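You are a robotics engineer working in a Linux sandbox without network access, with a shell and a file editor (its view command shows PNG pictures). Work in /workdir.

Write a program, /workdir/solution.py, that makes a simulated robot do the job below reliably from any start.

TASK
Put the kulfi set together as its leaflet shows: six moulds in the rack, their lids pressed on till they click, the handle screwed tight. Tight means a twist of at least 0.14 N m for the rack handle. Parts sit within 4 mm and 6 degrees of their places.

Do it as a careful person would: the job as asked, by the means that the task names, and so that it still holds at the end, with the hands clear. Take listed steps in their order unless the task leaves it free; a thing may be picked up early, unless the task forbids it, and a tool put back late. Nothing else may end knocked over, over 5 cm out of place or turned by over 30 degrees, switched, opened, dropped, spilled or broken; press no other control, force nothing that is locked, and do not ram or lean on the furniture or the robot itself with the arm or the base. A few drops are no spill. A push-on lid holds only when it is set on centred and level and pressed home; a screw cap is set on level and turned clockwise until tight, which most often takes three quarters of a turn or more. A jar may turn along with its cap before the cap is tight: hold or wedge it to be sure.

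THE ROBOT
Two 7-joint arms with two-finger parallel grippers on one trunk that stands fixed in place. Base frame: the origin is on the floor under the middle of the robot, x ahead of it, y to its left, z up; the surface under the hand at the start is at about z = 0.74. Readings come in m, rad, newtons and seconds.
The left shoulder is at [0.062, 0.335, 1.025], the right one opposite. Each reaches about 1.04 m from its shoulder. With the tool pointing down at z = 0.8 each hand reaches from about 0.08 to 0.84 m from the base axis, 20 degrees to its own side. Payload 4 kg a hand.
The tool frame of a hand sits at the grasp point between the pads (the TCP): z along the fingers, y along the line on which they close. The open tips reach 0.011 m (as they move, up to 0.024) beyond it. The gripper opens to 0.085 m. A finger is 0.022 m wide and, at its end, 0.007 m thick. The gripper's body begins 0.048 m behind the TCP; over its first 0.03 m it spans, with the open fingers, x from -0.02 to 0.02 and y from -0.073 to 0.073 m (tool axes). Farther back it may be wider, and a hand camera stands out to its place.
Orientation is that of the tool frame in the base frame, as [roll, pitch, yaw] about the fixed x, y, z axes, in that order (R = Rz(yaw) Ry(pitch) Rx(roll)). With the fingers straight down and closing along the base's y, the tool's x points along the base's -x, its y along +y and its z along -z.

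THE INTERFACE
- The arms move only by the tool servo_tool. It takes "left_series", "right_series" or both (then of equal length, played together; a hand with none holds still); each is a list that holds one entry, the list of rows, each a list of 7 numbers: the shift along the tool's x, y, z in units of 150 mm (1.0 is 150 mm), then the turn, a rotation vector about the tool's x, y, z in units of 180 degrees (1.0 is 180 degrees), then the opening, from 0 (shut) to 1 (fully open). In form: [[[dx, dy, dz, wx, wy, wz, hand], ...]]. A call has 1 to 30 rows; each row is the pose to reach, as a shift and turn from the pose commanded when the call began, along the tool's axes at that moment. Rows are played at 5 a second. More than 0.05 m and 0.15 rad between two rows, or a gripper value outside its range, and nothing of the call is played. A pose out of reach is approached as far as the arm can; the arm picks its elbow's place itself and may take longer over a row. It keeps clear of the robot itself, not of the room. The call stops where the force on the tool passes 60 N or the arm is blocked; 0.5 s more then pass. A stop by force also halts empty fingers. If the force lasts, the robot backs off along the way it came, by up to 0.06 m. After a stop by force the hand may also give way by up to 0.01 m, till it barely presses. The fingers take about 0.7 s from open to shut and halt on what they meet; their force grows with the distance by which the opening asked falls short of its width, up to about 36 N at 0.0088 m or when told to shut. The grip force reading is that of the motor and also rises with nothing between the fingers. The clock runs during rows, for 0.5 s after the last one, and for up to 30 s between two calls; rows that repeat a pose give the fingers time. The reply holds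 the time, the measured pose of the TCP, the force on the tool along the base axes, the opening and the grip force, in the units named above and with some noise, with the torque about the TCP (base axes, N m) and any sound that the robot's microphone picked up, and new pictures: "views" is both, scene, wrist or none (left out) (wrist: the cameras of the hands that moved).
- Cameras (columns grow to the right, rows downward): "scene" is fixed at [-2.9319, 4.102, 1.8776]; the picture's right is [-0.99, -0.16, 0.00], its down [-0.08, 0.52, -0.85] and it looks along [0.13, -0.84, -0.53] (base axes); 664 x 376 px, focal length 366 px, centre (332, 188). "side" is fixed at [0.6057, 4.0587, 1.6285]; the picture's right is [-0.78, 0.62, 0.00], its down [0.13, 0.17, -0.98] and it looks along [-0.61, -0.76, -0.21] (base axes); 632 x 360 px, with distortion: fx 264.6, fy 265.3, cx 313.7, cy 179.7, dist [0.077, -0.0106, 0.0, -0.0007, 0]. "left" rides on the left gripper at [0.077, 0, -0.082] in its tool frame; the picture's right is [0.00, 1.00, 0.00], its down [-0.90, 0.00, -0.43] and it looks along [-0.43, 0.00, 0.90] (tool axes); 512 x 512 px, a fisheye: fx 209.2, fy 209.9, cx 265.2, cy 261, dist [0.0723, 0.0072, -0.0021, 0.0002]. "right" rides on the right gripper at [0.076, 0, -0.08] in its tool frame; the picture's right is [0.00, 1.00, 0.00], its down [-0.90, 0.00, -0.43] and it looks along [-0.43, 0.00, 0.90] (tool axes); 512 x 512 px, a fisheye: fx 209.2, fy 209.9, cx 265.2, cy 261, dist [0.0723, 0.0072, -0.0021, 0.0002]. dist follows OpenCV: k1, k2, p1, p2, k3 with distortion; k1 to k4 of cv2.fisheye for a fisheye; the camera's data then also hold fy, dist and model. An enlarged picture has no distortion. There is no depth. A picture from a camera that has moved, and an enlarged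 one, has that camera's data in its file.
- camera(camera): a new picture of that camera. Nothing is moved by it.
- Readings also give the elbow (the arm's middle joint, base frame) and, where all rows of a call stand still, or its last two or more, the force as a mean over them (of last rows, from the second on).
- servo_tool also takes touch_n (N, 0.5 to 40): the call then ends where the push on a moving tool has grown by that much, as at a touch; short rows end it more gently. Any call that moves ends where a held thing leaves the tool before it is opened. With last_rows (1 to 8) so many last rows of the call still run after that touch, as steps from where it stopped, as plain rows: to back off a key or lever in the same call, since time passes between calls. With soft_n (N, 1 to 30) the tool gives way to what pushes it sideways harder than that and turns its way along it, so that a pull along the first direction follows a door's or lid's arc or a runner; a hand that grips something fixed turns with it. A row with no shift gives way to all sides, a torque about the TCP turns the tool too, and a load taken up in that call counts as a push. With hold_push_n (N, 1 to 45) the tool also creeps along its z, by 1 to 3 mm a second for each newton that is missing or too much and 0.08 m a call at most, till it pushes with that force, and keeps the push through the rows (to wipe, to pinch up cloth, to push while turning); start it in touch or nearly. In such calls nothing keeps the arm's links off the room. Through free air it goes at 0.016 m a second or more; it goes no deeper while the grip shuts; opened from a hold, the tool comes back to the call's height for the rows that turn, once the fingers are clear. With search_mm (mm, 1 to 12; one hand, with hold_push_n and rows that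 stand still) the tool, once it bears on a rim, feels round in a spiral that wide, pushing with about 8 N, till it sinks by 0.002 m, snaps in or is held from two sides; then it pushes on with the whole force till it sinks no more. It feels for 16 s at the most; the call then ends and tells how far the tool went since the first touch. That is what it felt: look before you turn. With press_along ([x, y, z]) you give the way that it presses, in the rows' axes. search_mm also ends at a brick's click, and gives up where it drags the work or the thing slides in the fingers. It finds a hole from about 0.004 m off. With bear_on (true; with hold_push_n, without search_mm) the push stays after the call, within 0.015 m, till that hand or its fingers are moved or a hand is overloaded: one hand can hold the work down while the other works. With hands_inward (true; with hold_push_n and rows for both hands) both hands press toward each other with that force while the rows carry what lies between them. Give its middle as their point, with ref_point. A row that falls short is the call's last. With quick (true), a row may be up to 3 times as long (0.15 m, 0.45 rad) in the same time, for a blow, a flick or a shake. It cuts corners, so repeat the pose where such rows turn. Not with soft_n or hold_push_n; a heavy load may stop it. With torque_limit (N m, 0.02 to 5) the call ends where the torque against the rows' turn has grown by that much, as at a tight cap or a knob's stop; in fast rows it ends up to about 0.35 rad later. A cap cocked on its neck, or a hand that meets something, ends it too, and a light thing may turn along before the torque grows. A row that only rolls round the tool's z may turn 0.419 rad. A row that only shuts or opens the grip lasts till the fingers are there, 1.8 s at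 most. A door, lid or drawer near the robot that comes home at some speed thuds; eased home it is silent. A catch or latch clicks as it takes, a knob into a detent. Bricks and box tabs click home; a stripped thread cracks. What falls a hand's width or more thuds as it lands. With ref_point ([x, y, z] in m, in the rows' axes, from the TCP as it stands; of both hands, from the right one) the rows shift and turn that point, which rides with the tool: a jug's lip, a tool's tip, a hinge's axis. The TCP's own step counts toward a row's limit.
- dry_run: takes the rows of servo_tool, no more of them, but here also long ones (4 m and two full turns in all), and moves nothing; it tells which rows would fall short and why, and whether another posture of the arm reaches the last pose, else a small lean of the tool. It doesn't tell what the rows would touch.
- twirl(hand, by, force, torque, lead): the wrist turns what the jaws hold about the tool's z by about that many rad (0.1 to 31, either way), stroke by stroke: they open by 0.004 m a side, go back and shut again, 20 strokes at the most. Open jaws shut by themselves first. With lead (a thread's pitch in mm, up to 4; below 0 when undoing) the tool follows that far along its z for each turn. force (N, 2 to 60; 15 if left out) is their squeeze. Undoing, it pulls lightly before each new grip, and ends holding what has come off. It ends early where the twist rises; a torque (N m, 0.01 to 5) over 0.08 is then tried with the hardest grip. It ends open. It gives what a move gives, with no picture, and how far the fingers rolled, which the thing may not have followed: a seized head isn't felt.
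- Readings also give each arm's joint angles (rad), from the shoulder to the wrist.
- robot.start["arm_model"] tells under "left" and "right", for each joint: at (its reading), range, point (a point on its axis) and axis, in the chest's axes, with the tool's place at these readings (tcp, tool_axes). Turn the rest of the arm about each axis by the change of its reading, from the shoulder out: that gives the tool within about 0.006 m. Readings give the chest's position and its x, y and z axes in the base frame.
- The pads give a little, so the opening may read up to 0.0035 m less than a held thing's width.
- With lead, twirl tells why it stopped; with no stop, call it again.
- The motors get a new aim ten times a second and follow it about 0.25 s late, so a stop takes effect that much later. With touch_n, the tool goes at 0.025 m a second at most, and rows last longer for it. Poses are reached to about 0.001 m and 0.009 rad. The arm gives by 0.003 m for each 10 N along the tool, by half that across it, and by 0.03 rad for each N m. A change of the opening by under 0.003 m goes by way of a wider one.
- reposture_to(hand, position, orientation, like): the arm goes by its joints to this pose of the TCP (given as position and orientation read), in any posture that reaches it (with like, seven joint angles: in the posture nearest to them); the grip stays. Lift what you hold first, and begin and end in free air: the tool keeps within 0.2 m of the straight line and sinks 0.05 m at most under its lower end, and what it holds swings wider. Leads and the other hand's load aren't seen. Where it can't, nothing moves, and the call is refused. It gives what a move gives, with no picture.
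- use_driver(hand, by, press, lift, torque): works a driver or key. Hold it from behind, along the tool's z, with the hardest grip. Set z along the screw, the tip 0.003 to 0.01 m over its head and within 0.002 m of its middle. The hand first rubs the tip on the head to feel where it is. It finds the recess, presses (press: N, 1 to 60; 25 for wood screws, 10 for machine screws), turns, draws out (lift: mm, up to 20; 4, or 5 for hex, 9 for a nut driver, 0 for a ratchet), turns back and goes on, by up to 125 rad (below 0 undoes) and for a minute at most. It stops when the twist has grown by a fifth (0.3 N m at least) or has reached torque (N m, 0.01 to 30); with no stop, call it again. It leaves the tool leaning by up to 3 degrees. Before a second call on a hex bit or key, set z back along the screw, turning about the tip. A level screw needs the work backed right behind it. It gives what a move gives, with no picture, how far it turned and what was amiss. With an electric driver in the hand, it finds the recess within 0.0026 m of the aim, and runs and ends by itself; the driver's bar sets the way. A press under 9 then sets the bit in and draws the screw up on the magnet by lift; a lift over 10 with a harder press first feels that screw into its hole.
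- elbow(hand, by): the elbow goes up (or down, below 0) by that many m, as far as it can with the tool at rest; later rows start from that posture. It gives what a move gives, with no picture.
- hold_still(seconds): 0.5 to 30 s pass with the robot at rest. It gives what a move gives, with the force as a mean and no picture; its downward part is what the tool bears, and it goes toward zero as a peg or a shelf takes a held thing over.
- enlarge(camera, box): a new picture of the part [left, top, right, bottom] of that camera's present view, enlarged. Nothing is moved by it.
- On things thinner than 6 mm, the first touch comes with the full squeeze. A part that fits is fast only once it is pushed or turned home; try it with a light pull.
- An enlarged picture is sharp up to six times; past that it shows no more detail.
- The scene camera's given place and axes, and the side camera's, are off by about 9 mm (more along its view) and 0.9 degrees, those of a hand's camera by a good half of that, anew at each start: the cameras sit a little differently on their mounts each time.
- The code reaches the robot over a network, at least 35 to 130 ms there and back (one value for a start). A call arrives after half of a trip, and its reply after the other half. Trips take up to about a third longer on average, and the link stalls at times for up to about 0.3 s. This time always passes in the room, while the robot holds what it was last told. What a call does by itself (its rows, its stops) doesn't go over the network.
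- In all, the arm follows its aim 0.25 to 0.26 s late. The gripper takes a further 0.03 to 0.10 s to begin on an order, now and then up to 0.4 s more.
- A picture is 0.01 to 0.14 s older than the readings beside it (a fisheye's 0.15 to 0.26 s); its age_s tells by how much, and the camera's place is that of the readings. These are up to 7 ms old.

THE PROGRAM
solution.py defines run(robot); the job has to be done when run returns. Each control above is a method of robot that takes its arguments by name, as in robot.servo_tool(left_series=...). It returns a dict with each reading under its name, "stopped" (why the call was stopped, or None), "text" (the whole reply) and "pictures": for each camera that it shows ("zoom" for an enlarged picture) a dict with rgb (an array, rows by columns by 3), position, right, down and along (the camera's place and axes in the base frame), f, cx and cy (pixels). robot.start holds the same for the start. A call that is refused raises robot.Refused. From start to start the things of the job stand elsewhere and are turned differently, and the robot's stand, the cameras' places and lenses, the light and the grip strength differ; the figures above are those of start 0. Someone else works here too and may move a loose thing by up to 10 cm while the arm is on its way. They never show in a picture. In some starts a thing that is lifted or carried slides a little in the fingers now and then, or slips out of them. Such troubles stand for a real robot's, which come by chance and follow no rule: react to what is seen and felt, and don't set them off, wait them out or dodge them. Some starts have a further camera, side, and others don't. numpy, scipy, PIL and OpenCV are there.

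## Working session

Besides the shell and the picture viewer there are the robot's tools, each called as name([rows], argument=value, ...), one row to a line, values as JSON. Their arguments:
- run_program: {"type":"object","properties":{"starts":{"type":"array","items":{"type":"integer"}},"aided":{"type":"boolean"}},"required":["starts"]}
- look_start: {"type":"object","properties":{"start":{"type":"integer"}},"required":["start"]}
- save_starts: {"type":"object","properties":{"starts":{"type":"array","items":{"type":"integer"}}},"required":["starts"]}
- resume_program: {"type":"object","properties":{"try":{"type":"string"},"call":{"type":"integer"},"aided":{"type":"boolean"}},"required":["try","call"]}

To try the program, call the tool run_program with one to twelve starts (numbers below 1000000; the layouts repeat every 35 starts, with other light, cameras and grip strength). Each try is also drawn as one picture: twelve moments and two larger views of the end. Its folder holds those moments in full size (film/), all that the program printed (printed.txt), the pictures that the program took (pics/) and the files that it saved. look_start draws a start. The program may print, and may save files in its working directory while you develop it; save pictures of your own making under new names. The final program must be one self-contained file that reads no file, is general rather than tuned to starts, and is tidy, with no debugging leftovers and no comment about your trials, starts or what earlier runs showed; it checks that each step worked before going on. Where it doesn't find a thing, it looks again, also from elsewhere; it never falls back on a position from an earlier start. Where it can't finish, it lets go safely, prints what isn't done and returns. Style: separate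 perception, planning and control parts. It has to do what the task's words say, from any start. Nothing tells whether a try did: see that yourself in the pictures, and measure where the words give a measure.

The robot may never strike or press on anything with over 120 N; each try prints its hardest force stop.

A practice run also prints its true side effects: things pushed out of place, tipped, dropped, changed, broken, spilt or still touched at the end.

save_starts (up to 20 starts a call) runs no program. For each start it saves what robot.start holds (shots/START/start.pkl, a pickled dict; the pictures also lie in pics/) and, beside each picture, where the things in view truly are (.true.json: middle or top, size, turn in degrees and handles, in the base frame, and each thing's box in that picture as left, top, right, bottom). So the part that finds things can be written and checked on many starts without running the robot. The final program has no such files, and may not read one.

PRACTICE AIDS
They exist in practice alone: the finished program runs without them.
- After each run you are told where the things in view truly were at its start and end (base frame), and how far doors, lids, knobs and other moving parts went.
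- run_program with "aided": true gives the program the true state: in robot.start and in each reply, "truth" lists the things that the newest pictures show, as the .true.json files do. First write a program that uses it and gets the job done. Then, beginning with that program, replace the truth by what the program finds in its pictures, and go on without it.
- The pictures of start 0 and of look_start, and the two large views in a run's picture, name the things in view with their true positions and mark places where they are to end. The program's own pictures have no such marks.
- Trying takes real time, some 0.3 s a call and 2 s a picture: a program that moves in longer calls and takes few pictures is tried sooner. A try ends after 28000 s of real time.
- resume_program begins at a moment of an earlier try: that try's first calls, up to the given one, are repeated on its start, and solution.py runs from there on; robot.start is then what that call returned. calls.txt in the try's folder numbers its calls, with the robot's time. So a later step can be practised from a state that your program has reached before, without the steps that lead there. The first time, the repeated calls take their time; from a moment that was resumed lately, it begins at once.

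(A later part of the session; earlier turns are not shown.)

```bash
cd /workdir && ls && wc -l src/*.py dev/*.py && cat src/00_head.py src/10_shapes.py
```

```text
__pycache__
dev
mk.sh
pics
runs
shots
solution.py
src
start0
    16 src/00_head.py
   213 src/10_shapes.py
   223 src/20_view.py
   328 src/25_find.py
   434 src/30_plan.py
    98 src/40_arm.py
   337 src/50_job.py
    69 dev/base.py
    25 dev/c1.py
    25 dev/c2.py
    33 dev/c3.py
    51 dev/e1.py
    63 dev/e2.py
    42 dev/e3.py
    41 dev/f1.py
    22 dev/f2.py
    19 dev/f3.py
     8 dev/f4.py
    23 dev/fake.py
    19 dev/h1.py
    31 dev/k1.py
    65 dev/kin.py
    56 dev/lib.py
    18 dev/o1.py
    11 dev/p1.py
    21 dev/s1.py
    10 dev/s2.py
    12 dev/sheet.py
     9 dev/sub.py
     8 dev/t1.py
     4 dev/t2.py
    11 dev/v1.py
     4 dev/v10.py
    14 dev/v2.py
    17 dev/v3.py
    18 dev/v4.py
    15 dev/v5.py
    10 dev/v6.py
    25 dev/v7.py
    30 dev/v8.py
    15 dev/v9.py
    41 dev/vis0.py
    43 dev/wrap.py
  2577 total
"""Puts the kulfi set together: six moulds into the rack, their lids on, the handle screwed tight.

The file has four parts: the shapes of the things, perception, planning and control.
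Lengths are in m, angles in rad and forces in N, in the base frame unless said otherwise.
"""
from dataclasses import dataclass, field, replace
from functools import cached_property, lru_cache
from itertools import product

import cv2
import numpy as np
from scipy import ndimage
from scipy.optimize import least_squares
from scipy.spatial.distance import cdist
from scipy.spatial.transform import Rotation

# ======================================================================================
# Geometry and the shapes of the things
# ======================================================================================

EAST, NORTH, UP = np.eye(3)
TABLE = 0.74
HANDS = ("right", "left")

# The leaflet's steps 3 to 5; seen from above the colours also follow anticlockwise in this order.
COLOURS = ("green", "yellow", "pink")

PLATE_RADIUS, PLATE_HEIGHT, PLATE_THICKNESS = 0.086, 0.054, 0.002
RING_RADIUS, HOLE_RADIUS = 0.058, 0.0152
MOULD_SEAT, LID_SEAT = 0.004, 0.0815
STUD_RADIUS, STUD_HEIGHT, THREAD_LENGTH, THREAD_PITCH = 0.004, 0.012, 0.008, 0.00125
MOULD_LENGTH, MOULD_RADIUS = 0.086, 0.0175
LID_HEIGHT, LID_RADIUS, DIMPLE_RADIUS = 0.015, 0.0215, 0.006
HANDLE_LENGTH, KNOB_RADIUS = 0.086, 0.016
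LEAFLET_WIDTH, LEAFLET_HEIGHT, LEAFLET_LEAN = 0.42, 0.265, 0.47

# Every part is turned about its z. It is a list of convex pieces, each a list of (height, radius).
SHAPES = {
    "mould": [[(0.0, 0.0053), (0.0018, 0.007), (0.073, MOULD_RADIUS), (MOULD_LENGTH, MOULD_RADIUS)]],
    "lid": [[(0.0, LID_RADIUS), (0.0135, LID_RADIUS), (LID_HEIGHT, 0.020)]],
    "handle": [[(0.062, KNOB_RADIUS), (0.084, KNOB_RADIUS), (HANDLE_LENGTH, 0.0145)],
               [(0.015, 0.006), (0.062, 0.006)],
               [(0.0, 0.014), (0.002, 0.014), (0.015, 0.006)]],
    "rack": [[(PLATE_HEIGHT - PLATE_THICKNESS, PLATE_RADIUS), (PLATE_HEIGHT, PLATE_RADIUS)],
             [(PLATE_HEIGHT, STUD_RADIUS), (PLATE_HEIGHT + STUD_HEIGHT, STUD_RADIUS)]],
}
# On its side: the slope of a part's axis and the height of its middle.
LYING = {"mould": (0.118, 0.0122), "lid": (0.0, LID_RADIUS), "handle": (0.03, 0.0153)}


def unit(v):
    v = np.asarray(v, float)
    return v / np.maximum(np.linalg.norm(v, axis=-1, keepdims=True), 1e-12)


def wrap(angle):
    return (angle + np.pi) % (2 * np.pi) - np.pi


def level(heading):
    """The horizontal direction(s) of that heading."""
    heading = np.asarray(heading, float)
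    return np.stack([np.cos(heading), np.sin(heading), np.zeros_like(heading)], -1)


def heading_of(v):
    return np.arctan2(v[1], v[0])


def turn(vector):
    return Rotation.from_rotvec(vector).as_matrix()


def axes_from(z, x):
    """Axes whose z is the given one and whose x is as near as can be to the given one."""
    z = unit(z)
    x = unit(x - z * (x @ z))
    return np.stack([x, np.cross(z, x), z], 1)


@dataclass(frozen=True, eq=False)
class Pose:
    p: np.ndarray
    R: np.ndarray = field(default_factory=lambda: np.eye(3))

    def __matmul__(self, other):
        return Pose(self.p + self.R @ other.p, self.R @ other.R)

    def inverse(self):
        return Pose(-self.R.T @ self.p, self.R.T)

    def place(self, points):
        return self.p + np.asarray(points) @ self.R.T

    def shifted(self, by):
        return Pose(self.p + by, self.R)

    def turned(self, vector, about):
        spin = turn(vector)
        return Pose(about + spin @ (self.p - about), spin @ self.R)

    def toward(self, other, share):
        spin = Rotation.from_matrix(other.R @ self.R.T).as_rotvec()
        return Pose(self.p + share * (other.p - self.p), turn(share * spin) @ self.R)

    def angle_to(self, other):
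        return Rotation.from_matrix(other.R @ self.R.T).magnitude()

    @property
    def axis(self):
        return self.R[:, 2]


@dataclass(eq=False)
class Part:
    """A thing of the set. Its pose sits at the mould's tip, the lid's rim or the handle's or rack's foot."""
    kind: str
    pose: Pose
    colour: str = ""

    @property
    def name(self):
        return f"{self.colour} {self.kind}".strip()

    @property
    def middle(self):
        return self.along(max(h for piece in SHAPES[self.kind] for h, _ in piece) / 2)

    def moved(self, by):
        """The part carried along by a pose."""
        return replace(self, pose=by @ self.pose)

    def along(self, height):
        return self.pose.p + height * self.pose.axis

    def pieces(self, count):
        """For each convex piece, points on its circles."""
        ring = level(np.arange(count) * 2 * np.pi / count)
        return [self.pose.place(np.vstack([r * ring + h * UP for h, r in piece])) for piece in SHAPES[self.kind]]


def lying(kind, x, y, heading, colour=""):
    """A part on its side, with its middle over (x, y) and its top toward that heading."""
    slope, height = LYING[kind]
    part = Part(kind, Pose(np.zeros(3), axes_from(np.cos(slope) * level(heading) + np.sin(slope) * UP, UP)), colour)
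    return replace(part, pose=part.pose.shifted([x, y, TABLE + height] - part.middle))


def standing(kind, x, y, heading=0.0, colour=""):
    return Part(kind, Pose(np.array([x, y, TABLE]), turn(heading * UP)), colour)


def posts_of(part):
    """Upright posts (x, y, radius, top) that cover a part."""
    posts = []
    for piece in SHAPES[part.kind]:
        heights, radii = np.transpose(piece)
        lean = np.linalg.norm(part.pose.axis[:2])
        for height in np.linspace(heights[0], heights[-1], 2 + int(lean * np.ptp(heights) / 0.008)):
            middle, radius = part.along(height), np.interp(height, heights, radii)
            posts.append([*middle[:2], radius, middle[2] + lean * radius])
    return posts


def hole_offset(hole):
    return RING_RADIUS * level(hole * np.pi / 3)


@dataclass(eq=False)
class Rack:
    """The rack and what its holes hold: nothing, an open "mould" or one with its "lid". Hole 0 is for green."""
    plate: Part
    holes: tuple = ("",) * 6
    handle: Part = None

    def seat(self, kind, hole=None):
        """That part in its place on the rack; the handle as it stands on the stud before it is turned."""
        height = {"mould": MOULD_SEAT, "lid": LID_SEAT, "handle": PLATE_HEIGHT + THREAD_LENGTH}[kind]
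        offset = height * UP + (0 if hole is None else hole_offset(hole))
        return Part(kind, self.plate.pose @ Pose(offset), COLOURS[hole % 3] if kind == "lid" else "")

    def filled(self, hole, content):
        return replace(self, holes=(*self.holes[:hole], content, *self.holes[hole + 1:]))

    def moved(self, by):
        return Rack(self.plate.moved(by), self.holes, self.handle and self.handle.moved(by))

    def parts(self):
        moulds = [self.seat("mould", hole) for hole, content in enumerate(self.holes) if content]
        lids = [self.seat("lid", hole) for hole, content in enumerate(self.holes) if content == "lid"]
        return [self.plate, *moulds, *lids] + [self.handle] * (self.handle is not None)


@dataclass(eq=False)
class Scene:
    """What is known of the table. The leaflet's pose sits in the middle of its foot, with x away from the robot."""
    wall: float = None
    leaflet: Pose = None
    rack: Rack = None
    loose: list = field(default_factory=list)
    clutter: np.ndarray = field(default_factory=lambda: np.zeros((0, 3)))

    def parts(self):
        return (self.rack.parts() if self.rack else []) + self.loose


def fingertip(width):
    """How far the fingertips reach beyond the TCP; the fingers swing forward as they shut."""
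    return np.sqrt(0.0572 ** 2 - (width / 2 - 0.0049) ** 2) - 0.0322


def finger_boxes(width):
    """The gripper as boxes [x0, x1, y0, y1, z0, z1] in the tool frame."""
    tip, half = fingertip(width), width / 2
    side = np.array([[-0.011, 0.011, half, half + 0.008, tip - 0.02, tip],
                     [-0.011, 0.011, half, half + 0.0135, tip - 0.0375, tip - 0.02],
                     [-0.0195, 0.0195, half, half + 0.031, tip - 0.056, tip - 0.036],
                     [-0.0195, 0.0195, 0.7 * half, max(half + 0.033, 0.056), -0.047, tip - 0.055]])
    other_side = side[:, [0, 1, 3, 2, 4, 5]] * [1, 1, -1, -1, 1, 1]
    palm = max(half + 0.033, 0.066)
    return np.vstack([side, other_side, [-0.0195, 0.0195, -palm, palm, -0.10, -0.046]])


WRIST_BOXES = np.array([[-0.038, 0.038, -0.034, 0.034, -0.19, -0.098],    # the gripper's base
                        [-0.053, -0.03, -0.017, 0.017, -0.116, -0.08],    # the box on its back
                        [0.06, 0.10, -0.016, 0.016, -0.12, -0.083],       # the camera
                        [0.04, 0.077, -0.046, 0.046, -0.168, -0.143]])    # the ledge behind the camera
```

```bash
cd /workdir && cat src/20_view.py
```

```text
# ======================================================================================
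# Perception
# ======================================================================================

class View:
    """A picture of a hand's camera. The mount is that camera's error: a shift and a turn in its own axes."""

    def __init__(self, picture, mount, tool, width, table=None, load=None):
        self.picture, self.tool, self.width, self.load = picture, tool, width, load
        self.image = cv2.GaussianBlur(picture["rgb"].astype(np.float32), (0, 0), 0.7)
        self.remount(mount)
        self.table = self.table_colour() if table is None else table

    def remount(self, mount):
        stated = Pose(np.array(self.picture["position"]),
                      np.stack([self.picture[k] for k in ("right", "down", "along")], 1))
        self.camera = stated @ Pose(mount[:3], turn(mount[3:]))
        self.eye, self.mount = self.camera.p, mount
        return self

    def project(self, points):
        return project(self.picture, (points - self.eye) @ self.camera.R)

    def sample(self, pixels, image=None):
        pixels = pixels.astype(np.float32)
        return cv2.remap(self.image if image is None else image, pixels[..., 0], pixels[..., 1],
                         cv2.INTER_LINEAR, borderMode=cv2.BORDER_REPLICATE)

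    def table_colour(self):
        """The logarithm of the table's colour round the camera's foot."""
        points = np.stack(np.meshgrid(*[np.linspace(-0.3, 0.3, 40)] * 2, [0]), -1)[:, :, 0] + [*self.eye[:2], TABLE]
        use = self.shows(points) & (points[..., 0] > 0.32) & (points[..., 1] > -0.46)
        if use.sum() < 20:
            return np.median(np.log(self.image + 4), (0, 1))
        return np.median(np.log(self.sample(self.project(points))[use] + 4), 0)

    def tone(self, points):
        """Brightness, redness and blueness against the table's, for a sheet of points."""
        red, green, blue = np.moveaxis(np.log(self.sample(self.project(points)) + 4) - self.table, 2, 0)
        return np.dstack([(red + green + blue) / 3, red - green, blue - (red + green) / 2]).astype(np.float32)

    def shows(self, points, margin=0.001):
        """Which points lie inside the picture and not behind the gripper or its load."""
        pixels = self.project(points)
        rows, columns = self.image.shape[:2]
        seen = (pixels.min(-1) > 3) & (pixels[..., 0] < columns - 4) & (pixels[..., 1] < rows - 4)
        if "dist" in self.picture:
            seen &= np.linalg.norm(pixels - [self.picture["cx"], self.picture["cy"]], axis=-1) < 0.475 * columns
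        to_tool = self.tool.inverse()
        eye = to_tool.place(self.eye)
        rays = to_tool.place(points) - eye
        rays = np.where(np.abs(rays) < 1e-9, 1e-9, rays)
        for box in finger_boxes(self.width):
            a, b = (box[0::2] - margin - eye) / rays, (box[1::2] + margin - eye) / rays
            enter, leave = np.minimum(a, b).max(-1), np.maximum(a, b).min(-1)
            seen &= (enter > np.minimum(leave, 1)) | (leave < 0)
        for piece in self.load.moved(self.tool).pieces(12) if self.load else []:
            seen &= ~hidden_by(self, hull_of(self, piece), points, 0.006)
        return seen


def project(lens, points):
    """Pixels of points that are given in the camera's own axes."""
    if "dist" in lens:
        radius = np.maximum(np.hypot(points[..., 0], points[..., 1]), 1e-9)
        angle = np.arctan2(radius, points[..., 2])
        scale = angle * np.polyval([*lens["dist"][::-1], 1], angle ** 2) / radius
    else:
        scale = 1 / np.maximum(points[..., 2], 1e-3)
    focal = [lens["f"], lens.get("fy", lens["f"])]
    return points[..., :2] * scale[..., None] * focal + [lens["cx"] - 0.5, lens["cy"] - 0.5]


# ---------------------------------------------------------------- outlines of the parts

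def hull_of(view, points):
    """The corners of the outline of a convex set of points, in order."""
    toward = axes_from(points.mean(0) - view.eye, np.array([0.6, 0.7, 0.4]))
    local = (points - view.eye) @ toward
    flat = (local[:, :2] / np.maximum(local[:, 2:], 1e-3)).astype(np.float32)
    return points[cv2.convexHull(flat, returnPoints=False)[:, 0]]


def hidden_by(view, hull, points, slack):
    """Which points lie behind that outline, or less than the slack beside it."""
    rays, corners = points - view.eye, hull - view.eye
    walls = unit(np.cross(corners, np.roll(corners, -1, 0)))
    walls *= np.sign(walls @ corners.mean(0))[:, None]
    return (rays @ walls.T).min(-1) > -slack


def strung(corners, spacing, sight=UP):
    """Points along a closed polygon, evenly spaced as seen along a line of sight, and its direction at each."""
    sides = np.roll(corners, -1, 0) - corners
    lengths = np.linalg.norm(np.cross(sides, sight), axis=1)
    ends = np.cumsum(lengths)
    at = np.arange(spacing / 2, ends[-1], spacing)
    k = np.searchsorted(ends, at)
    return corners[k] + sides[k] * (1 - (ends[k] - at) / lengths[k])[:, None], unit(sides[k])


def circle(part, offset, radius, spacing):
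    count = int(2 * np.pi * radius / spacing)
    out = level(np.arange(count) * 2 * np.pi / count) @ part.pose.R.T
    return part.pose.place(offset) + radius * out, np.cross(part.pose.axis, out), out


def outline(view, parts, covers=(), spacing=0.002):
    """The edges of these parts that the view should show: points, and the edge's direction at each."""
    pieces = [(part, piece) for part in [*parts, *covers] for piece in part.pieces(96 if part.kind == "rack" else 48)]
    hulls = [hull_of(view, piece) for _, piece in pieces]
    found = []
    for k, (part, piece) in enumerate(pieces):
        if part not in parts:
            continue
        plate = part.kind == "rack" and np.ptp(piece[:, 0]) > PLATE_RADIUS
        edges = [strung(hulls[k], spacing * (2 if plate else 1), unit(piece.mean(0) - view.eye))]
        if part.kind == "mould" and (view.eye - part.along(MOULD_LENGTH)) @ part.pose.axis > 0.02:
            points, ahead, _ = circle(part, MOULD_LENGTH * UP, MOULD_RADIUS - 0.0004, spacing)
            inner = hidden_by(view, hulls[k], points, -0.0012)
            edges.append((points[inner], ahead[inner]))
        if plate:
            for hole in range(6):
                points, ahead, out = circle(part, hole_offset(hole) + PLATE_HEIGHT * UP, HOLE_RADIUS, spacing)
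                sharp = (unit(view.eye - points) * out).sum(1) > -0.1
                edges.append((points[sharp], ahead[sharp]))
        points, ahead = (np.vstack(column) for column in zip(*edges))
        seen = view.shows(points)
        for j, (other, other_piece) in enumerate(pieces):
            if j == k:
                continue
            behind = hidden_by(view, hulls[j], points, 0.0007)
            if other.kind == "rack":
                behind &= points[:, 2] < other_piece[:, 2].max() + 0.003
            elif part.kind == "rack" or (part.kind, other.kind) == ("mould", "lid"):
                behind &= points[:, 2] < other_piece[:, 2].max()
            elif other is not part:
                behind &= np.linalg.norm(other.middle - view.eye) < np.linalg.norm(part.middle - view.eye)
            seen &= ~behind
        found.append((points[seen], ahead[seen]))
    return tuple(np.vstack(column) for column in zip(*found))


# ---------------------------------------------------------------- fitting outlines to edges

class EdgeSearch:
    """The edges that a picture has across an outline, up to so many pixels to either side of it."""

    def __init__(self, view, points, ahead, reach):
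        self.pixels = view.project(points)
        tangents = unit(view.project(points + 1e-4 * ahead) - self.pixels)
        self.normals = tangents[:, ::-1] * [1, -1]
        steps = np.arange(-np.ceil(reach) - 1.5, np.ceil(reach) + 1.6, 0.5)
        lines = self.pixels[:, None] + steps[:, None] * self.normals[:, None]
        strips = np.stack([view.sample(lines + s * tangents[:, None]) for s in (-1.5, 0, 1.5)])
        colours = strips.mean(0)
        across = np.linalg.norm(colours[:, 3:] - colours[:, :-3], axis=2) / 1.5
        lengthwise = np.linalg.norm(strips[2] - strips[0], axis=2)[:, 1:-2] / 3
        contrast = across / (0.02 * colours.mean(2)[:, 1:-2] + 1.5)
        before, here, after = across[:, :-2], across[:, 1:-1], across[:, 2:]
        peak = (here >= before) & (here > after) & (here > 1.5 * lengthwise[:, 1:-1])
        self.steps = steps[2:-3] + 0.25
        self.offsets = self.steps + 0.25 * (before - after) / np.minimum(before - 2 * here + after, -1e-6)
        self.strength = peak * (contrast ** 2 / (contrast ** 2 + 1))[:, 1:-1]

    def votes(self, shifts, blur):
        """The support for each row of shifts, a shift being a number of pixels for each point."""
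        near = np.zeros_like(self.strength)
        for step in np.arange(-int(4 * blur), int(4 * blur) + 1):
            near = np.maximum(near, np.roll(self.strength, step, 1) * np.exp(-0.5 * (step / 2 / blur) ** 2))
        index = np.rint((shifts - self.steps[0]) * 2).astype(int)
        inside = (index >= 0) & (index < len(self.steps))
        return (near[np.arange(len(near)), np.clip(index, 0, len(self.steps) - 1)] * inside).sum(1)

    def nearest(self, blur):
        """For each point the offset of its best edge, and a weight for it."""
        weights = self.strength * np.exp(-0.5 * (self.steps / blur) ** 2)
        rows, best = np.arange(len(weights)), weights.argmax(1)
        return np.where(weights.max(1) > 0, self.offsets[rows, best], 0), weights[rows, best]


def fit(views, parts, play, axes=np.eye(3), pivot=None, covers=()):
    """Moves the parts, as one body, onto the edges in the views.

    The play tells how far they may be off: three shifts and three turns in the given axes, about the pivot.
    Returns the moved parts and the share of their outline that lies on edges.
    """
    play = np.asarray(play, float)
    free = np.flatnonzero(play)
    basis = (np.kron(np.eye(2), axes) * play)[:, free]
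    pivot = parts[0].middle if pivot is None else pivot
    random = np.random.default_rng(0)
    total, support = np.zeros(len(free)), 0.0
    for span in (1, 0.6, 0.3, 0.12, 0, 0, 0):
        searches, slopes = [], []
        for view in views:
            points, ahead = outline(view, parts, covers)
            if len(points) < 12:
                continue
            moves = basis[:3].T[:, None] + np.cross(basis[3:].T[:, None], points - pivot)
            drift = (view.project(points + 1e-3 * moves) - view.project(points)) / 1e-3
            reach = min(60, 3 + span * np.linalg.norm(drift, axis=(0, 2)).max())
            searches.append(EdgeSearch(view, points, ahead, reach))
            slopes.append((drift * searches[-1].normals).sum(2))
        if not searches:
            return parts, 0.0
        J = np.hstack(slopes)
        if span:
            tries = np.vstack([np.zeros(len(free)), random.uniform(-span, span, (3000, len(free)))])
            blur = max(0.8, span * np.abs(J).mean() * 0.06 * len(free))
            votes = sum(search.votes(tries @ slope, blur) for search, slope in zip(searches, slopes))
            step = tries[(votes / J.shape[1] - 0.01 * ((total + tries) ** 2).sum(1)).argmax()]
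        else:
            offsets, weights = np.hstack([search.nearest(1.0) for search in searches])
            step = np.linalg.solve((J * weights) @ J.T + 4 * np.eye(len(free)), (J * weights) @ offsets - 4 * total)
            support = weights.mean()
        total += step
        move = basis @ step
        parts = [replace(part, pose=part.pose.turned(move[3:], pivot).shifted(move[:3])) for part in parts]
        pivot = pivot + move[:3]
    return parts, support
```

```bash
cd /workdir && cat src/25_find.py
```

```text
def calibrate(views, rack):
    """The camera's mount that makes all these views of the bare rack agree, and the poorest view's support."""
    def rack_at(x):
        return standing("rack", *x[:3])

    def misses(x):
        rows = [np.sqrt(weights) * ((view.remount(x[3:]).project(rack_at(x).pose.place(local)) - edges) * normals).sum(1)
                for view, (local, edges, normals, weights) in zip(views, matches)]
        return np.concatenate([*rows, x[3:] / np.repeat([0.005, 0.01], 3)])

    x = np.r_[rack.pose.p[:2], heading_of(rack.pose.R[:, 0]), np.zeros(6)]
    racks = [fit([view.remount(x[3:])], [rack], [0.02, 0.02, 0, 0, 0, 0.08])[0] for view in views]
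    racks = [fit([view], seen, [0.003, 0.003, 0.012, 0.02, 0.02, 0.03])[0][0] for view, seen in zip(views, racks)]
    for _ in range(3):
        matches = []
        for view, seen in zip(views, racks):
            points, ahead = outline(view, [seen])
            if len(points) < 50:
                return x[3:], rack, 0.0
            search = EdgeSearch(view, points, ahead, 3)
            offsets, weights = search.nearest(1.2)
            matches.append((seen.pose.inverse().place(points), search.pixels + offsets[:, None] * search.normals,
                            search.normals, weights))
        x = least_squares(misses, x, x_scale=1e-3, loss="soft_l1", f_scale=0.5).x
        misses(x)
        racks = [rack_at(x)] * len(views)
    return x[3:], rack_at(x), min(match[3].mean() for match in matches)


# ---------------------------------------------------------------- the table seen from above

CELL = 0.002
GRID = np.stack(np.meshgrid(np.arange(0.16, 1.08, CELL), np.arange(-0.72, 0.50, CELL), indexing="ij"), -1)


class TopView:
    """Views laid flat at some height and blended; the steeper a view looks down on a cell, the more it counts."""

    def __init__(self, views, height):
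        points = np.dstack([GRID, np.full(GRID.shape[:2], TABLE + height)])
        weights = []
        for view in views:
            shown = cv2.erode(view.shows(points[::4, ::4], 0.005).astype(np.uint8), None)
            shown = cv2.resize(shown, GRID.shape[1::-1], interpolation=cv2.INTER_NEAREST)
            weights.append(shown * unit(view.eye - points)[..., 2] ** 6)
        self.weights = np.array(weights, np.float32)
        self.tones = np.array([view.tone(points) for view in views])
        self.tone = self.blend(self.tones)

    def blend(self, layers):
        return (self.weights[..., None] * layers).sum(0) / (self.weights.sum(0)[..., None] + 0.005)

    @cached_property
    def edges(self):
        """The edges' directions as unit vectors of the doubled angle, shorter where an edge is faint."""
        along_x, along_y = (np.array([cv2.Sobel(tone, -1, *order) / 8 for tone in self.tones]) for order in ((0, 1), (1, 0)))
        doubled = np.stack([(along_x ** 2 - along_y ** 2).sum(3), 2 * (along_x * along_y).sum(3)], 3)
        return self.blend(doubled / ((along_x ** 2 + along_y ** 2).sum(3, keepdims=True) + 0.03 ** 2))


def peaks(score, floor, count, apart):
    """The cells of the highest peaks of a map."""
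    high = (score == ndimage.maximum_filter(score, int(apart / CELL))) & (score > floor)
    return [tuple(cell) for cell in np.argwhere(high)[np.argsort(-score[high])[:count]]]


def plan_of(part):
    """A part's edges as they are seen from far above: points and directions."""
    rings = []
    for piece in part.pieces(36):
        corners = cv2.convexHull(piece[:, :2].astype(np.float32), returnPoints=False)[:, 0]
        rings.append(strung(piece[corners] * [1, 1, 0], 0.001))
    return tuple(np.vstack(column) for column in zip(*rings))


def at_cells(layer, points):
    """A map's values under these points."""
    cells = np.rint((points[..., :2] - GRID[0, 0]) / CELL).astype(int).clip(0, np.array(GRID.shape[:2]) - 1)
    return layer[cells[..., 0], cells[..., 1]]


def match_plan(edges, plan, step, span):
    """For each cell, how well the plan matches the edges there at the best of some headings, and that heading."""
    best, best_heading = np.full(GRID.shape[:2], -1.0), np.zeros(GRID.shape[:2])
    for heading in np.radians(np.arange(-span / 2, span / 2, step)):
        points, ahead = (column @ turn(heading * UP).T for column in plan)
        cells = np.rint(points[:, :2] / CELL).astype(int)
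        half = np.abs(cells).max(0) + 2
        stencil = np.zeros((*(2 * half + 1), 2), np.float32)
        doubled = np.stack([ahead[:, 1] ** 2 - ahead[:, 0] ** 2, -2 * ahead[:, 0] * ahead[:, 1]], 1)
        np.add.at(stencil, tuple((cells + half).T), doubled / len(points))
        stencil = cv2.GaussianBlur(stencil, (0, 0), 0.6)
        score = sum(cv2.filter2D(edges[..., k], -1, stencil[..., k], borderType=cv2.BORDER_CONSTANT) for k in (0, 1))
        best_heading[score > best] = heading
        best = np.maximum(best, score)
    return best, best_heading


def match_circle(top, radius):
    return match_plan(top.edges, circle(standing("rack", 0, 0), np.zeros(3), radius, 0.001)[:2], 1, 1)[0]


def steepest(views, point, count=2):
    """The views that look down on the point most steeply, among those that show it."""
    shown = [view for view in views if view.shows(point[None], 0.004)[0]]
    return sorted(shown, key=lambda view: -unit(view.eye - point)[2])[:count]


def find_wall(views):
    """The y of the dark seam where the table meets the wall on the right, or None."""
    top = TopView(views, 0)
    seam = ndimage.gaussian_filter(top.tone[..., 0], (3, 1.5), order=(0, 2))
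    seam += 0.2 * ndimage.gaussian_filter(top.tone[..., 2], (3, 3), order=(0, 1))
    seam[ndimage.minimum_filter(top.weights.sum(0), 9) < 0.02] = 0
    rows = (GRID[:, 0, 0] > 0.3) & (GRID[:, 0, 0] < 0.75)
    score = np.median(ndimage.maximum_filter1d(seam[rows], 3, axis=1), axis=0) * (GRID[0, :, 1] < -0.35)
    return GRID[0, score.argmax(), 1] if score.max() > 0.002 else None


def find_leaflet(views):
    """The leaflet's pose, from the straight edge of its foot with bare table before it and paper behind, or None."""
    top = TopView(views, 0.003)
    along = np.arange(-LEAFLET_WIDTH / 2, LEAFLET_WIDTH / 2, 0.001)[:, None] * NORTH
    score, heading = match_plan(top.edges, (along, np.tile(NORTH, (len(along), 1))), 1, 20)
    paper = ndimage.uniform_filter(top.tone[..., 2].clip(0, 0.15), (7, int(LEAFLET_WIDTH / CELL)))
    score *= (np.roll(paper, -7, 0) - np.roll(paper, 9, 0)).clip(0) * (np.abs(GRID[..., 0] - 0.8) < 0.2) * (GRID[..., 1] < 0.2)
    cells = peaks(score, 0.01, 1, 0.05)
    return Pose(np.array([*GRID[cells[0]], TABLE]), turn(heading[cells[0]] * UP)) if cells else None


def on_leaflet(leaflet, points):
    """Which of these points lie where the leaflet stands or where it hides the table."""
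    if leaflet is None:
        return np.zeros(points.shape[:-1], bool)
    x, y, _ = np.moveaxis(leaflet.inverse().place(points), -1, 0)
    return (x > -0.008) & (np.abs(y) < LEAFLET_WIDTH / 2 + 0.01 + 0.15 * x)


# ---------------------------------------------------------------- finding the parts

WHITE = (-0.09, 0.2)    # the redness and blueness of white against the table
LID_HUES = {"green": (-0.45, 0.12), "yellow": (0.15, 0.2), "pink": (1.38, 0.1)}    # each with its least strength
SET = {"mould": 6, "green lid": 2, "yellow lid": 2, "pink lid": 2, "handle": 1}
SEEN = 0.38    # a part counts as seen where this share of its outline lies on edges


def likeness(tone, colour):
    """How clearly a tone has a lid's hue, which glare leaves as it is; less than 0 where it doesn't."""
    (hue, least), (red, blue) = LID_HUES[colour], tone[1:] - WHITE
    return red * np.sin(hue) - blue * np.cos(hue) - 3 * abs(red * np.cos(hue) + blue * np.sin(hue)) - least


def tones_in(views, part):
    """For each view that shows the part, the low, middle and high tones inside its outline."""
    points = part.pieces(16)[0]
    points = points.mean(0) + 0.55 * (points - points.mean(0))
    tones = [view.tone(points[None])[0][view.shows(points)] for view in views]
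    return [np.percentile(inside, [20, 50, 80], axis=0) for inside in tones if len(inside) >= 8]


def colour_of(views, part):
    """The lid colour that shows best inside the part's outline in any of the views, or ""."""
    return max([(0, "")] + [(likeness(tone, colour), colour) for _, tone, _ in tones_in(views, part)
                            for colour in COLOURS])[1]


def looks_like(views, part):
    """Whether the tones inside a part's outline fit its kind: even and of no other colour, or grey."""
    for low, tone, high in tones_in(views, part)[:1]:
        if part.kind == "lid":
            even = high[0] - low[0] < (0.5 if part.pose.axis[2] > 0.9 else 1.5)
            return even and colour_of(views, part) in ("", part.colour)
        return abs(tone[1]) < 0.2 and tone[2] > (0.04 if part.kind == "handle" else -0.12)
    return False


def refit(views, part, reach, covers=()):
    """The part as it rests within that reach of where it was, and its support, which is 0 if it looks wrong."""
    if abs(part.pose.axis[2]) > 0.9:
        (part,), support = fit(views, [part], [reach, reach, 0, 0, 0, 0], covers=covers)
    else:
        axes = axes_from(UP, part.pose.axis)
        (part,), support = fit(views, [part], [2 * reach, reach, 0, 0, 0, 30 * reach], axes, covers=covers)
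    return part, support * looks_like(views, part)


def refit_load(view):
    """The view's load as the fingers really hold it, or None. It counts as slid only where that fits clearly better."""
    tool, load, pivot = view.tool, view.load, view.tool.place(0.013 * UP)
    view = View(view.picture, view.mount, tool, view.width, view.table)
    tries = []
    for shift, swing, doubt in ((0.003, 0.04, 0), (0.008, 0.15, 0.06), (0.012, 0.5, 0.12)):
        (part,), _ = fit([view], [load.moved(tool)], [shift, 0.0015, shift, 0.02, swing, 0.02], tool.R, pivot)
        (part,), support = fit([view], [part], [0.001, 0.001, 0.001, 0.01, 0.02, 0.01], tool.R, pivot)
        tries.append((support - doubt, part.moved(tool.inverse())))
        if support > 0.85:
            break
    support, part = max(tries, key=lambda pair: pair[0])
    print("   load", np.round([t[0] for t in tries], 2), ((part.middle - load.middle) * 1000).round(1), np.degrees(part.pose.axis - load.pose.axis).round(1))  # dev
    return part if support > SEEN else None


def refit_rack(views, rack, reach):
    """The rack within that reach of where it was, and its support."""
    parts, _ = fit(views, rack.parts(), [reach, reach, 0, 0, 0, 10 * reach], pivot=rack.plate.pose.p)
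    parts, support = fit(views, parts, [0.001, 0.001, 0, 0, 0, 0.01], pivot=parts[0].pose.p)
    return rack.moved(parts[0].pose @ rack.plate.pose.inverse()), support


def refit_seat(view, rack, kind, hole):
    """A mould or lid in that hole, which may lean a little about the mould's tip, and its support."""
    others = replace(rack, holes=rack.filled(hole, "").holes).parts()
    (part,), support = fit([view], [rack.seat(kind, hole)], [0.0005, 0.0005, 0.0005, 0.025, 0.025, 0],
                           pivot=rack.seat("mould", hole).pose.p, covers=others)
    return part, support


def read_holes(view, rack):
    """The rack with what the view shows in its holes."""
    for hole in range(6):
        supports = {kind: refit_seat(view, rack, kind, hole)[1] for kind in ("mould", "lid")}
        print("   hole", hole, {k: round(v, 2) for k, v in supports.items()}, repr(rack.holes[hole]))  # dev
        supports[""] = SEEN
        supports[rack.holes[hole]] += 0.1
        rack = rack.filled(hole, max(supports, key=supports.get))
    return rack


def find_rack(views, former):
    """The rack that was formerly so, as the view shows it that shows it best, or None."""
    rings = {"": (PLATE_HEIGHT, HOLE_RADIUS), "mould": (MOULD_SEAT + MOULD_LENGTH, MOULD_RADIUS),
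             "lid": (LID_SEAT + LID_HEIGHT, LID_RADIUS)}
    found = []
    for view in views:
        rim = match_circle(TopView([view], PLATE_HEIGHT), PLATE_RADIUS)
        cells = peaks(rim, 0.15, 2, 0.05)
        maps = {content: ndimage.maximum_filter(match_circle(TopView([view], rings[content][0]), rings[content][1]), 3)
                for content in set(former.holes) if cells}
        for cell, spin in product(cells, np.radians(np.arange(-30, 30, 1.5))):
            draft = standing("rack", *GRID[cell], heading_of(former.plate.pose.R[:, 0]) + spin)
            scores = [at_cells(maps[content], draft.pose.place(hole_offset(hole))) for hole, content in enumerate(former.holes)]
            found.append((rim[cell] * np.mean(scores), view, draft))
    quality, view, draft = max(found, key=lambda entry: entry[0], default=(0, None, None))
    if draft is None:
        return None
    rack, support = refit_rack([view], former.moved(draft.pose @ former.plate.pose.inverse()), 0.004)
    print("   rack quality", round(quality, 2), round(support, 2))  # dev
    return rack if quality > 0.15 and support > SEEN else None


def work_area(scene):
    """The cells where loose parts may be."""
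    points = np.dstack([GRID, np.full(GRID.shape[:2], TABLE)])
    return ((GRID[..., 0] > 0.24) & (GRID[..., 1] > scene.wall) & (GRID[..., 1] < 0.33) & ~on_leaflet(scene.leaflet, points)
            & (np.linalg.norm(points - scene.rack.plate.pose.p, axis=2) > PLATE_RADIUS))


def drafts_by_plan(top, area, shape, span, floor, count):
    """Likely places of a shape, which is a part that rests at the origin."""
    score, heading = match_plan(top.edges, plan_of(shape), min(10, span), span)
    return [shape.moved(Pose(np.array([*GRID[cell], 0]), turn(heading[cell] * UP)))
            for cell in peaks(score * area, floor, count, 0.014)]


def foreign(tone):
    """Where a tone isn't that of the table, in light or in shade."""
    return (np.abs(tone[..., 1]) > 0.12) | (tone[..., 2] > 0.08) | (tone[..., 2] < -0.25)


def stands_alone(top, part):
    """Whether there is bare table round most of the part."""
    points, _ = plan_of(part)
    ring = points + 0.014 * unit(points - points.mean(0))
    return np.mean(~foreign(at_cells(top.tone, ring)) & (at_cells(top.weights.sum(0), ring) > 0.02)) > 0.5


def overlap(part, other):
    a, b = np.array(posts_of(part)), np.array(posts_of(other))
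    return (np.linalg.norm(a[:, None, :2] - b[:, :2], axis=2) < a[:, None, 2] + b[:, 2] - 0.006).any()


def missing(scene, loads):
    """How many parts of each name are neither in the scene nor in a hand."""
    names = [part.name for part in [*scene.parts(), *loads]]
    return {name: count - names.count(name) for name, count in SET.items() if count > names.count(name)}


def find_loose(views, scene, loads):
    """The parts that lie or stand on the table, as many as the set has left."""
    low, high, area = TopView(views, 0.013), TopView(views, HANDLE_LENGTH - 0.004), work_area(scene)
    wanted = missing(replace(scene, loose=[]), loads)
    searches = [(low, standing("lid", 0, 0), 1, 0.2, 16), (low, lying("lid", 0, 0, 0), 180, 0.3, 10),
                (high, standing("handle", 0, 0), 1, 0.1, 30), (low, lying("handle", 0, 0, 0), 360, 0.3, 10),
                (low, lying("mould", 0, 0, 0), 360, 0.22, 24)]
    drafts = [draft for top, shape, *limits in searches if any(shape.kind in name for name in wanted)
              for draft in drafts_by_plan(top, area, shape, *limits)]
    found = []
    for draft in scene.loose + drafts:
        seen = steepest(views, draft.middle, 3)
        draft = replace(draft, colour=colour_of(seen, draft) if draft.kind == "lid" else "")
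        if draft.name in wanted and stands_alone(low, draft) and looks_like(seen, draft):
            found.append(refit(seen[:2], draft, 0.006, scene.rack.parts()))
    loose = []
    for part, support in sorted(found, key=lambda pair: -pair[1]):
        print("     ", part.name, part.middle.round(3), round(support, 2)) if support > .3 and globals().get("VERB") else 0  # dev
        if support > 0.5 and wanted[part.name] and not any(overlap(part, other) for other in loose):
            wanted[part.name] -= 1
            loose.append(part)
    return loose


def find_clutter(views, scene):
    """Places (x, y, top) of all else that stands near the parts; it is taken to be as high as the pan support."""
    top = TopView(views, 0.005)
    points = np.dstack([GRID, np.full(GRID.shape[:2], TABLE + 0.005)])[::5, ::5]
    weights = top.weights[:, ::5, ::5].copy()
    for view, weight in zip(views, weights):
        for piece in [piece for part in scene.parts() for piece in part.pieces(16)]:
            footed = np.vstack([piece, piece * [1, 1, 0] + TABLE * UP])
            weight[hidden_by(view, hull_of(view, footed), points, 0.01)] = 0
    odd = np.array([cv2.dilate(foreign(tone).astype(np.uint8), None)[::5, ::5] for tone in ndimage.median_filter(top.tones, (1, 3, 3, 1))])
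    there = ((weights * odd).sum(0) > 0.6 * weights.sum(0) + 0.01) & (points[..., 1] > scene.wall + 0.02)
    there &= ~on_leaflet(scene.leaflet, points)
    there &= np.min([np.linalg.norm(points - part.middle, axis=2) for part in scene.parts()], 0) < 0.2
    rays = np.array([view.eye for view in views])[weights.argmax(0)[there]] - points[there]
    return np.vstack([points[there] + rays / rays[:, 2:] * rise for rise in (0.015, 0.055)])
```

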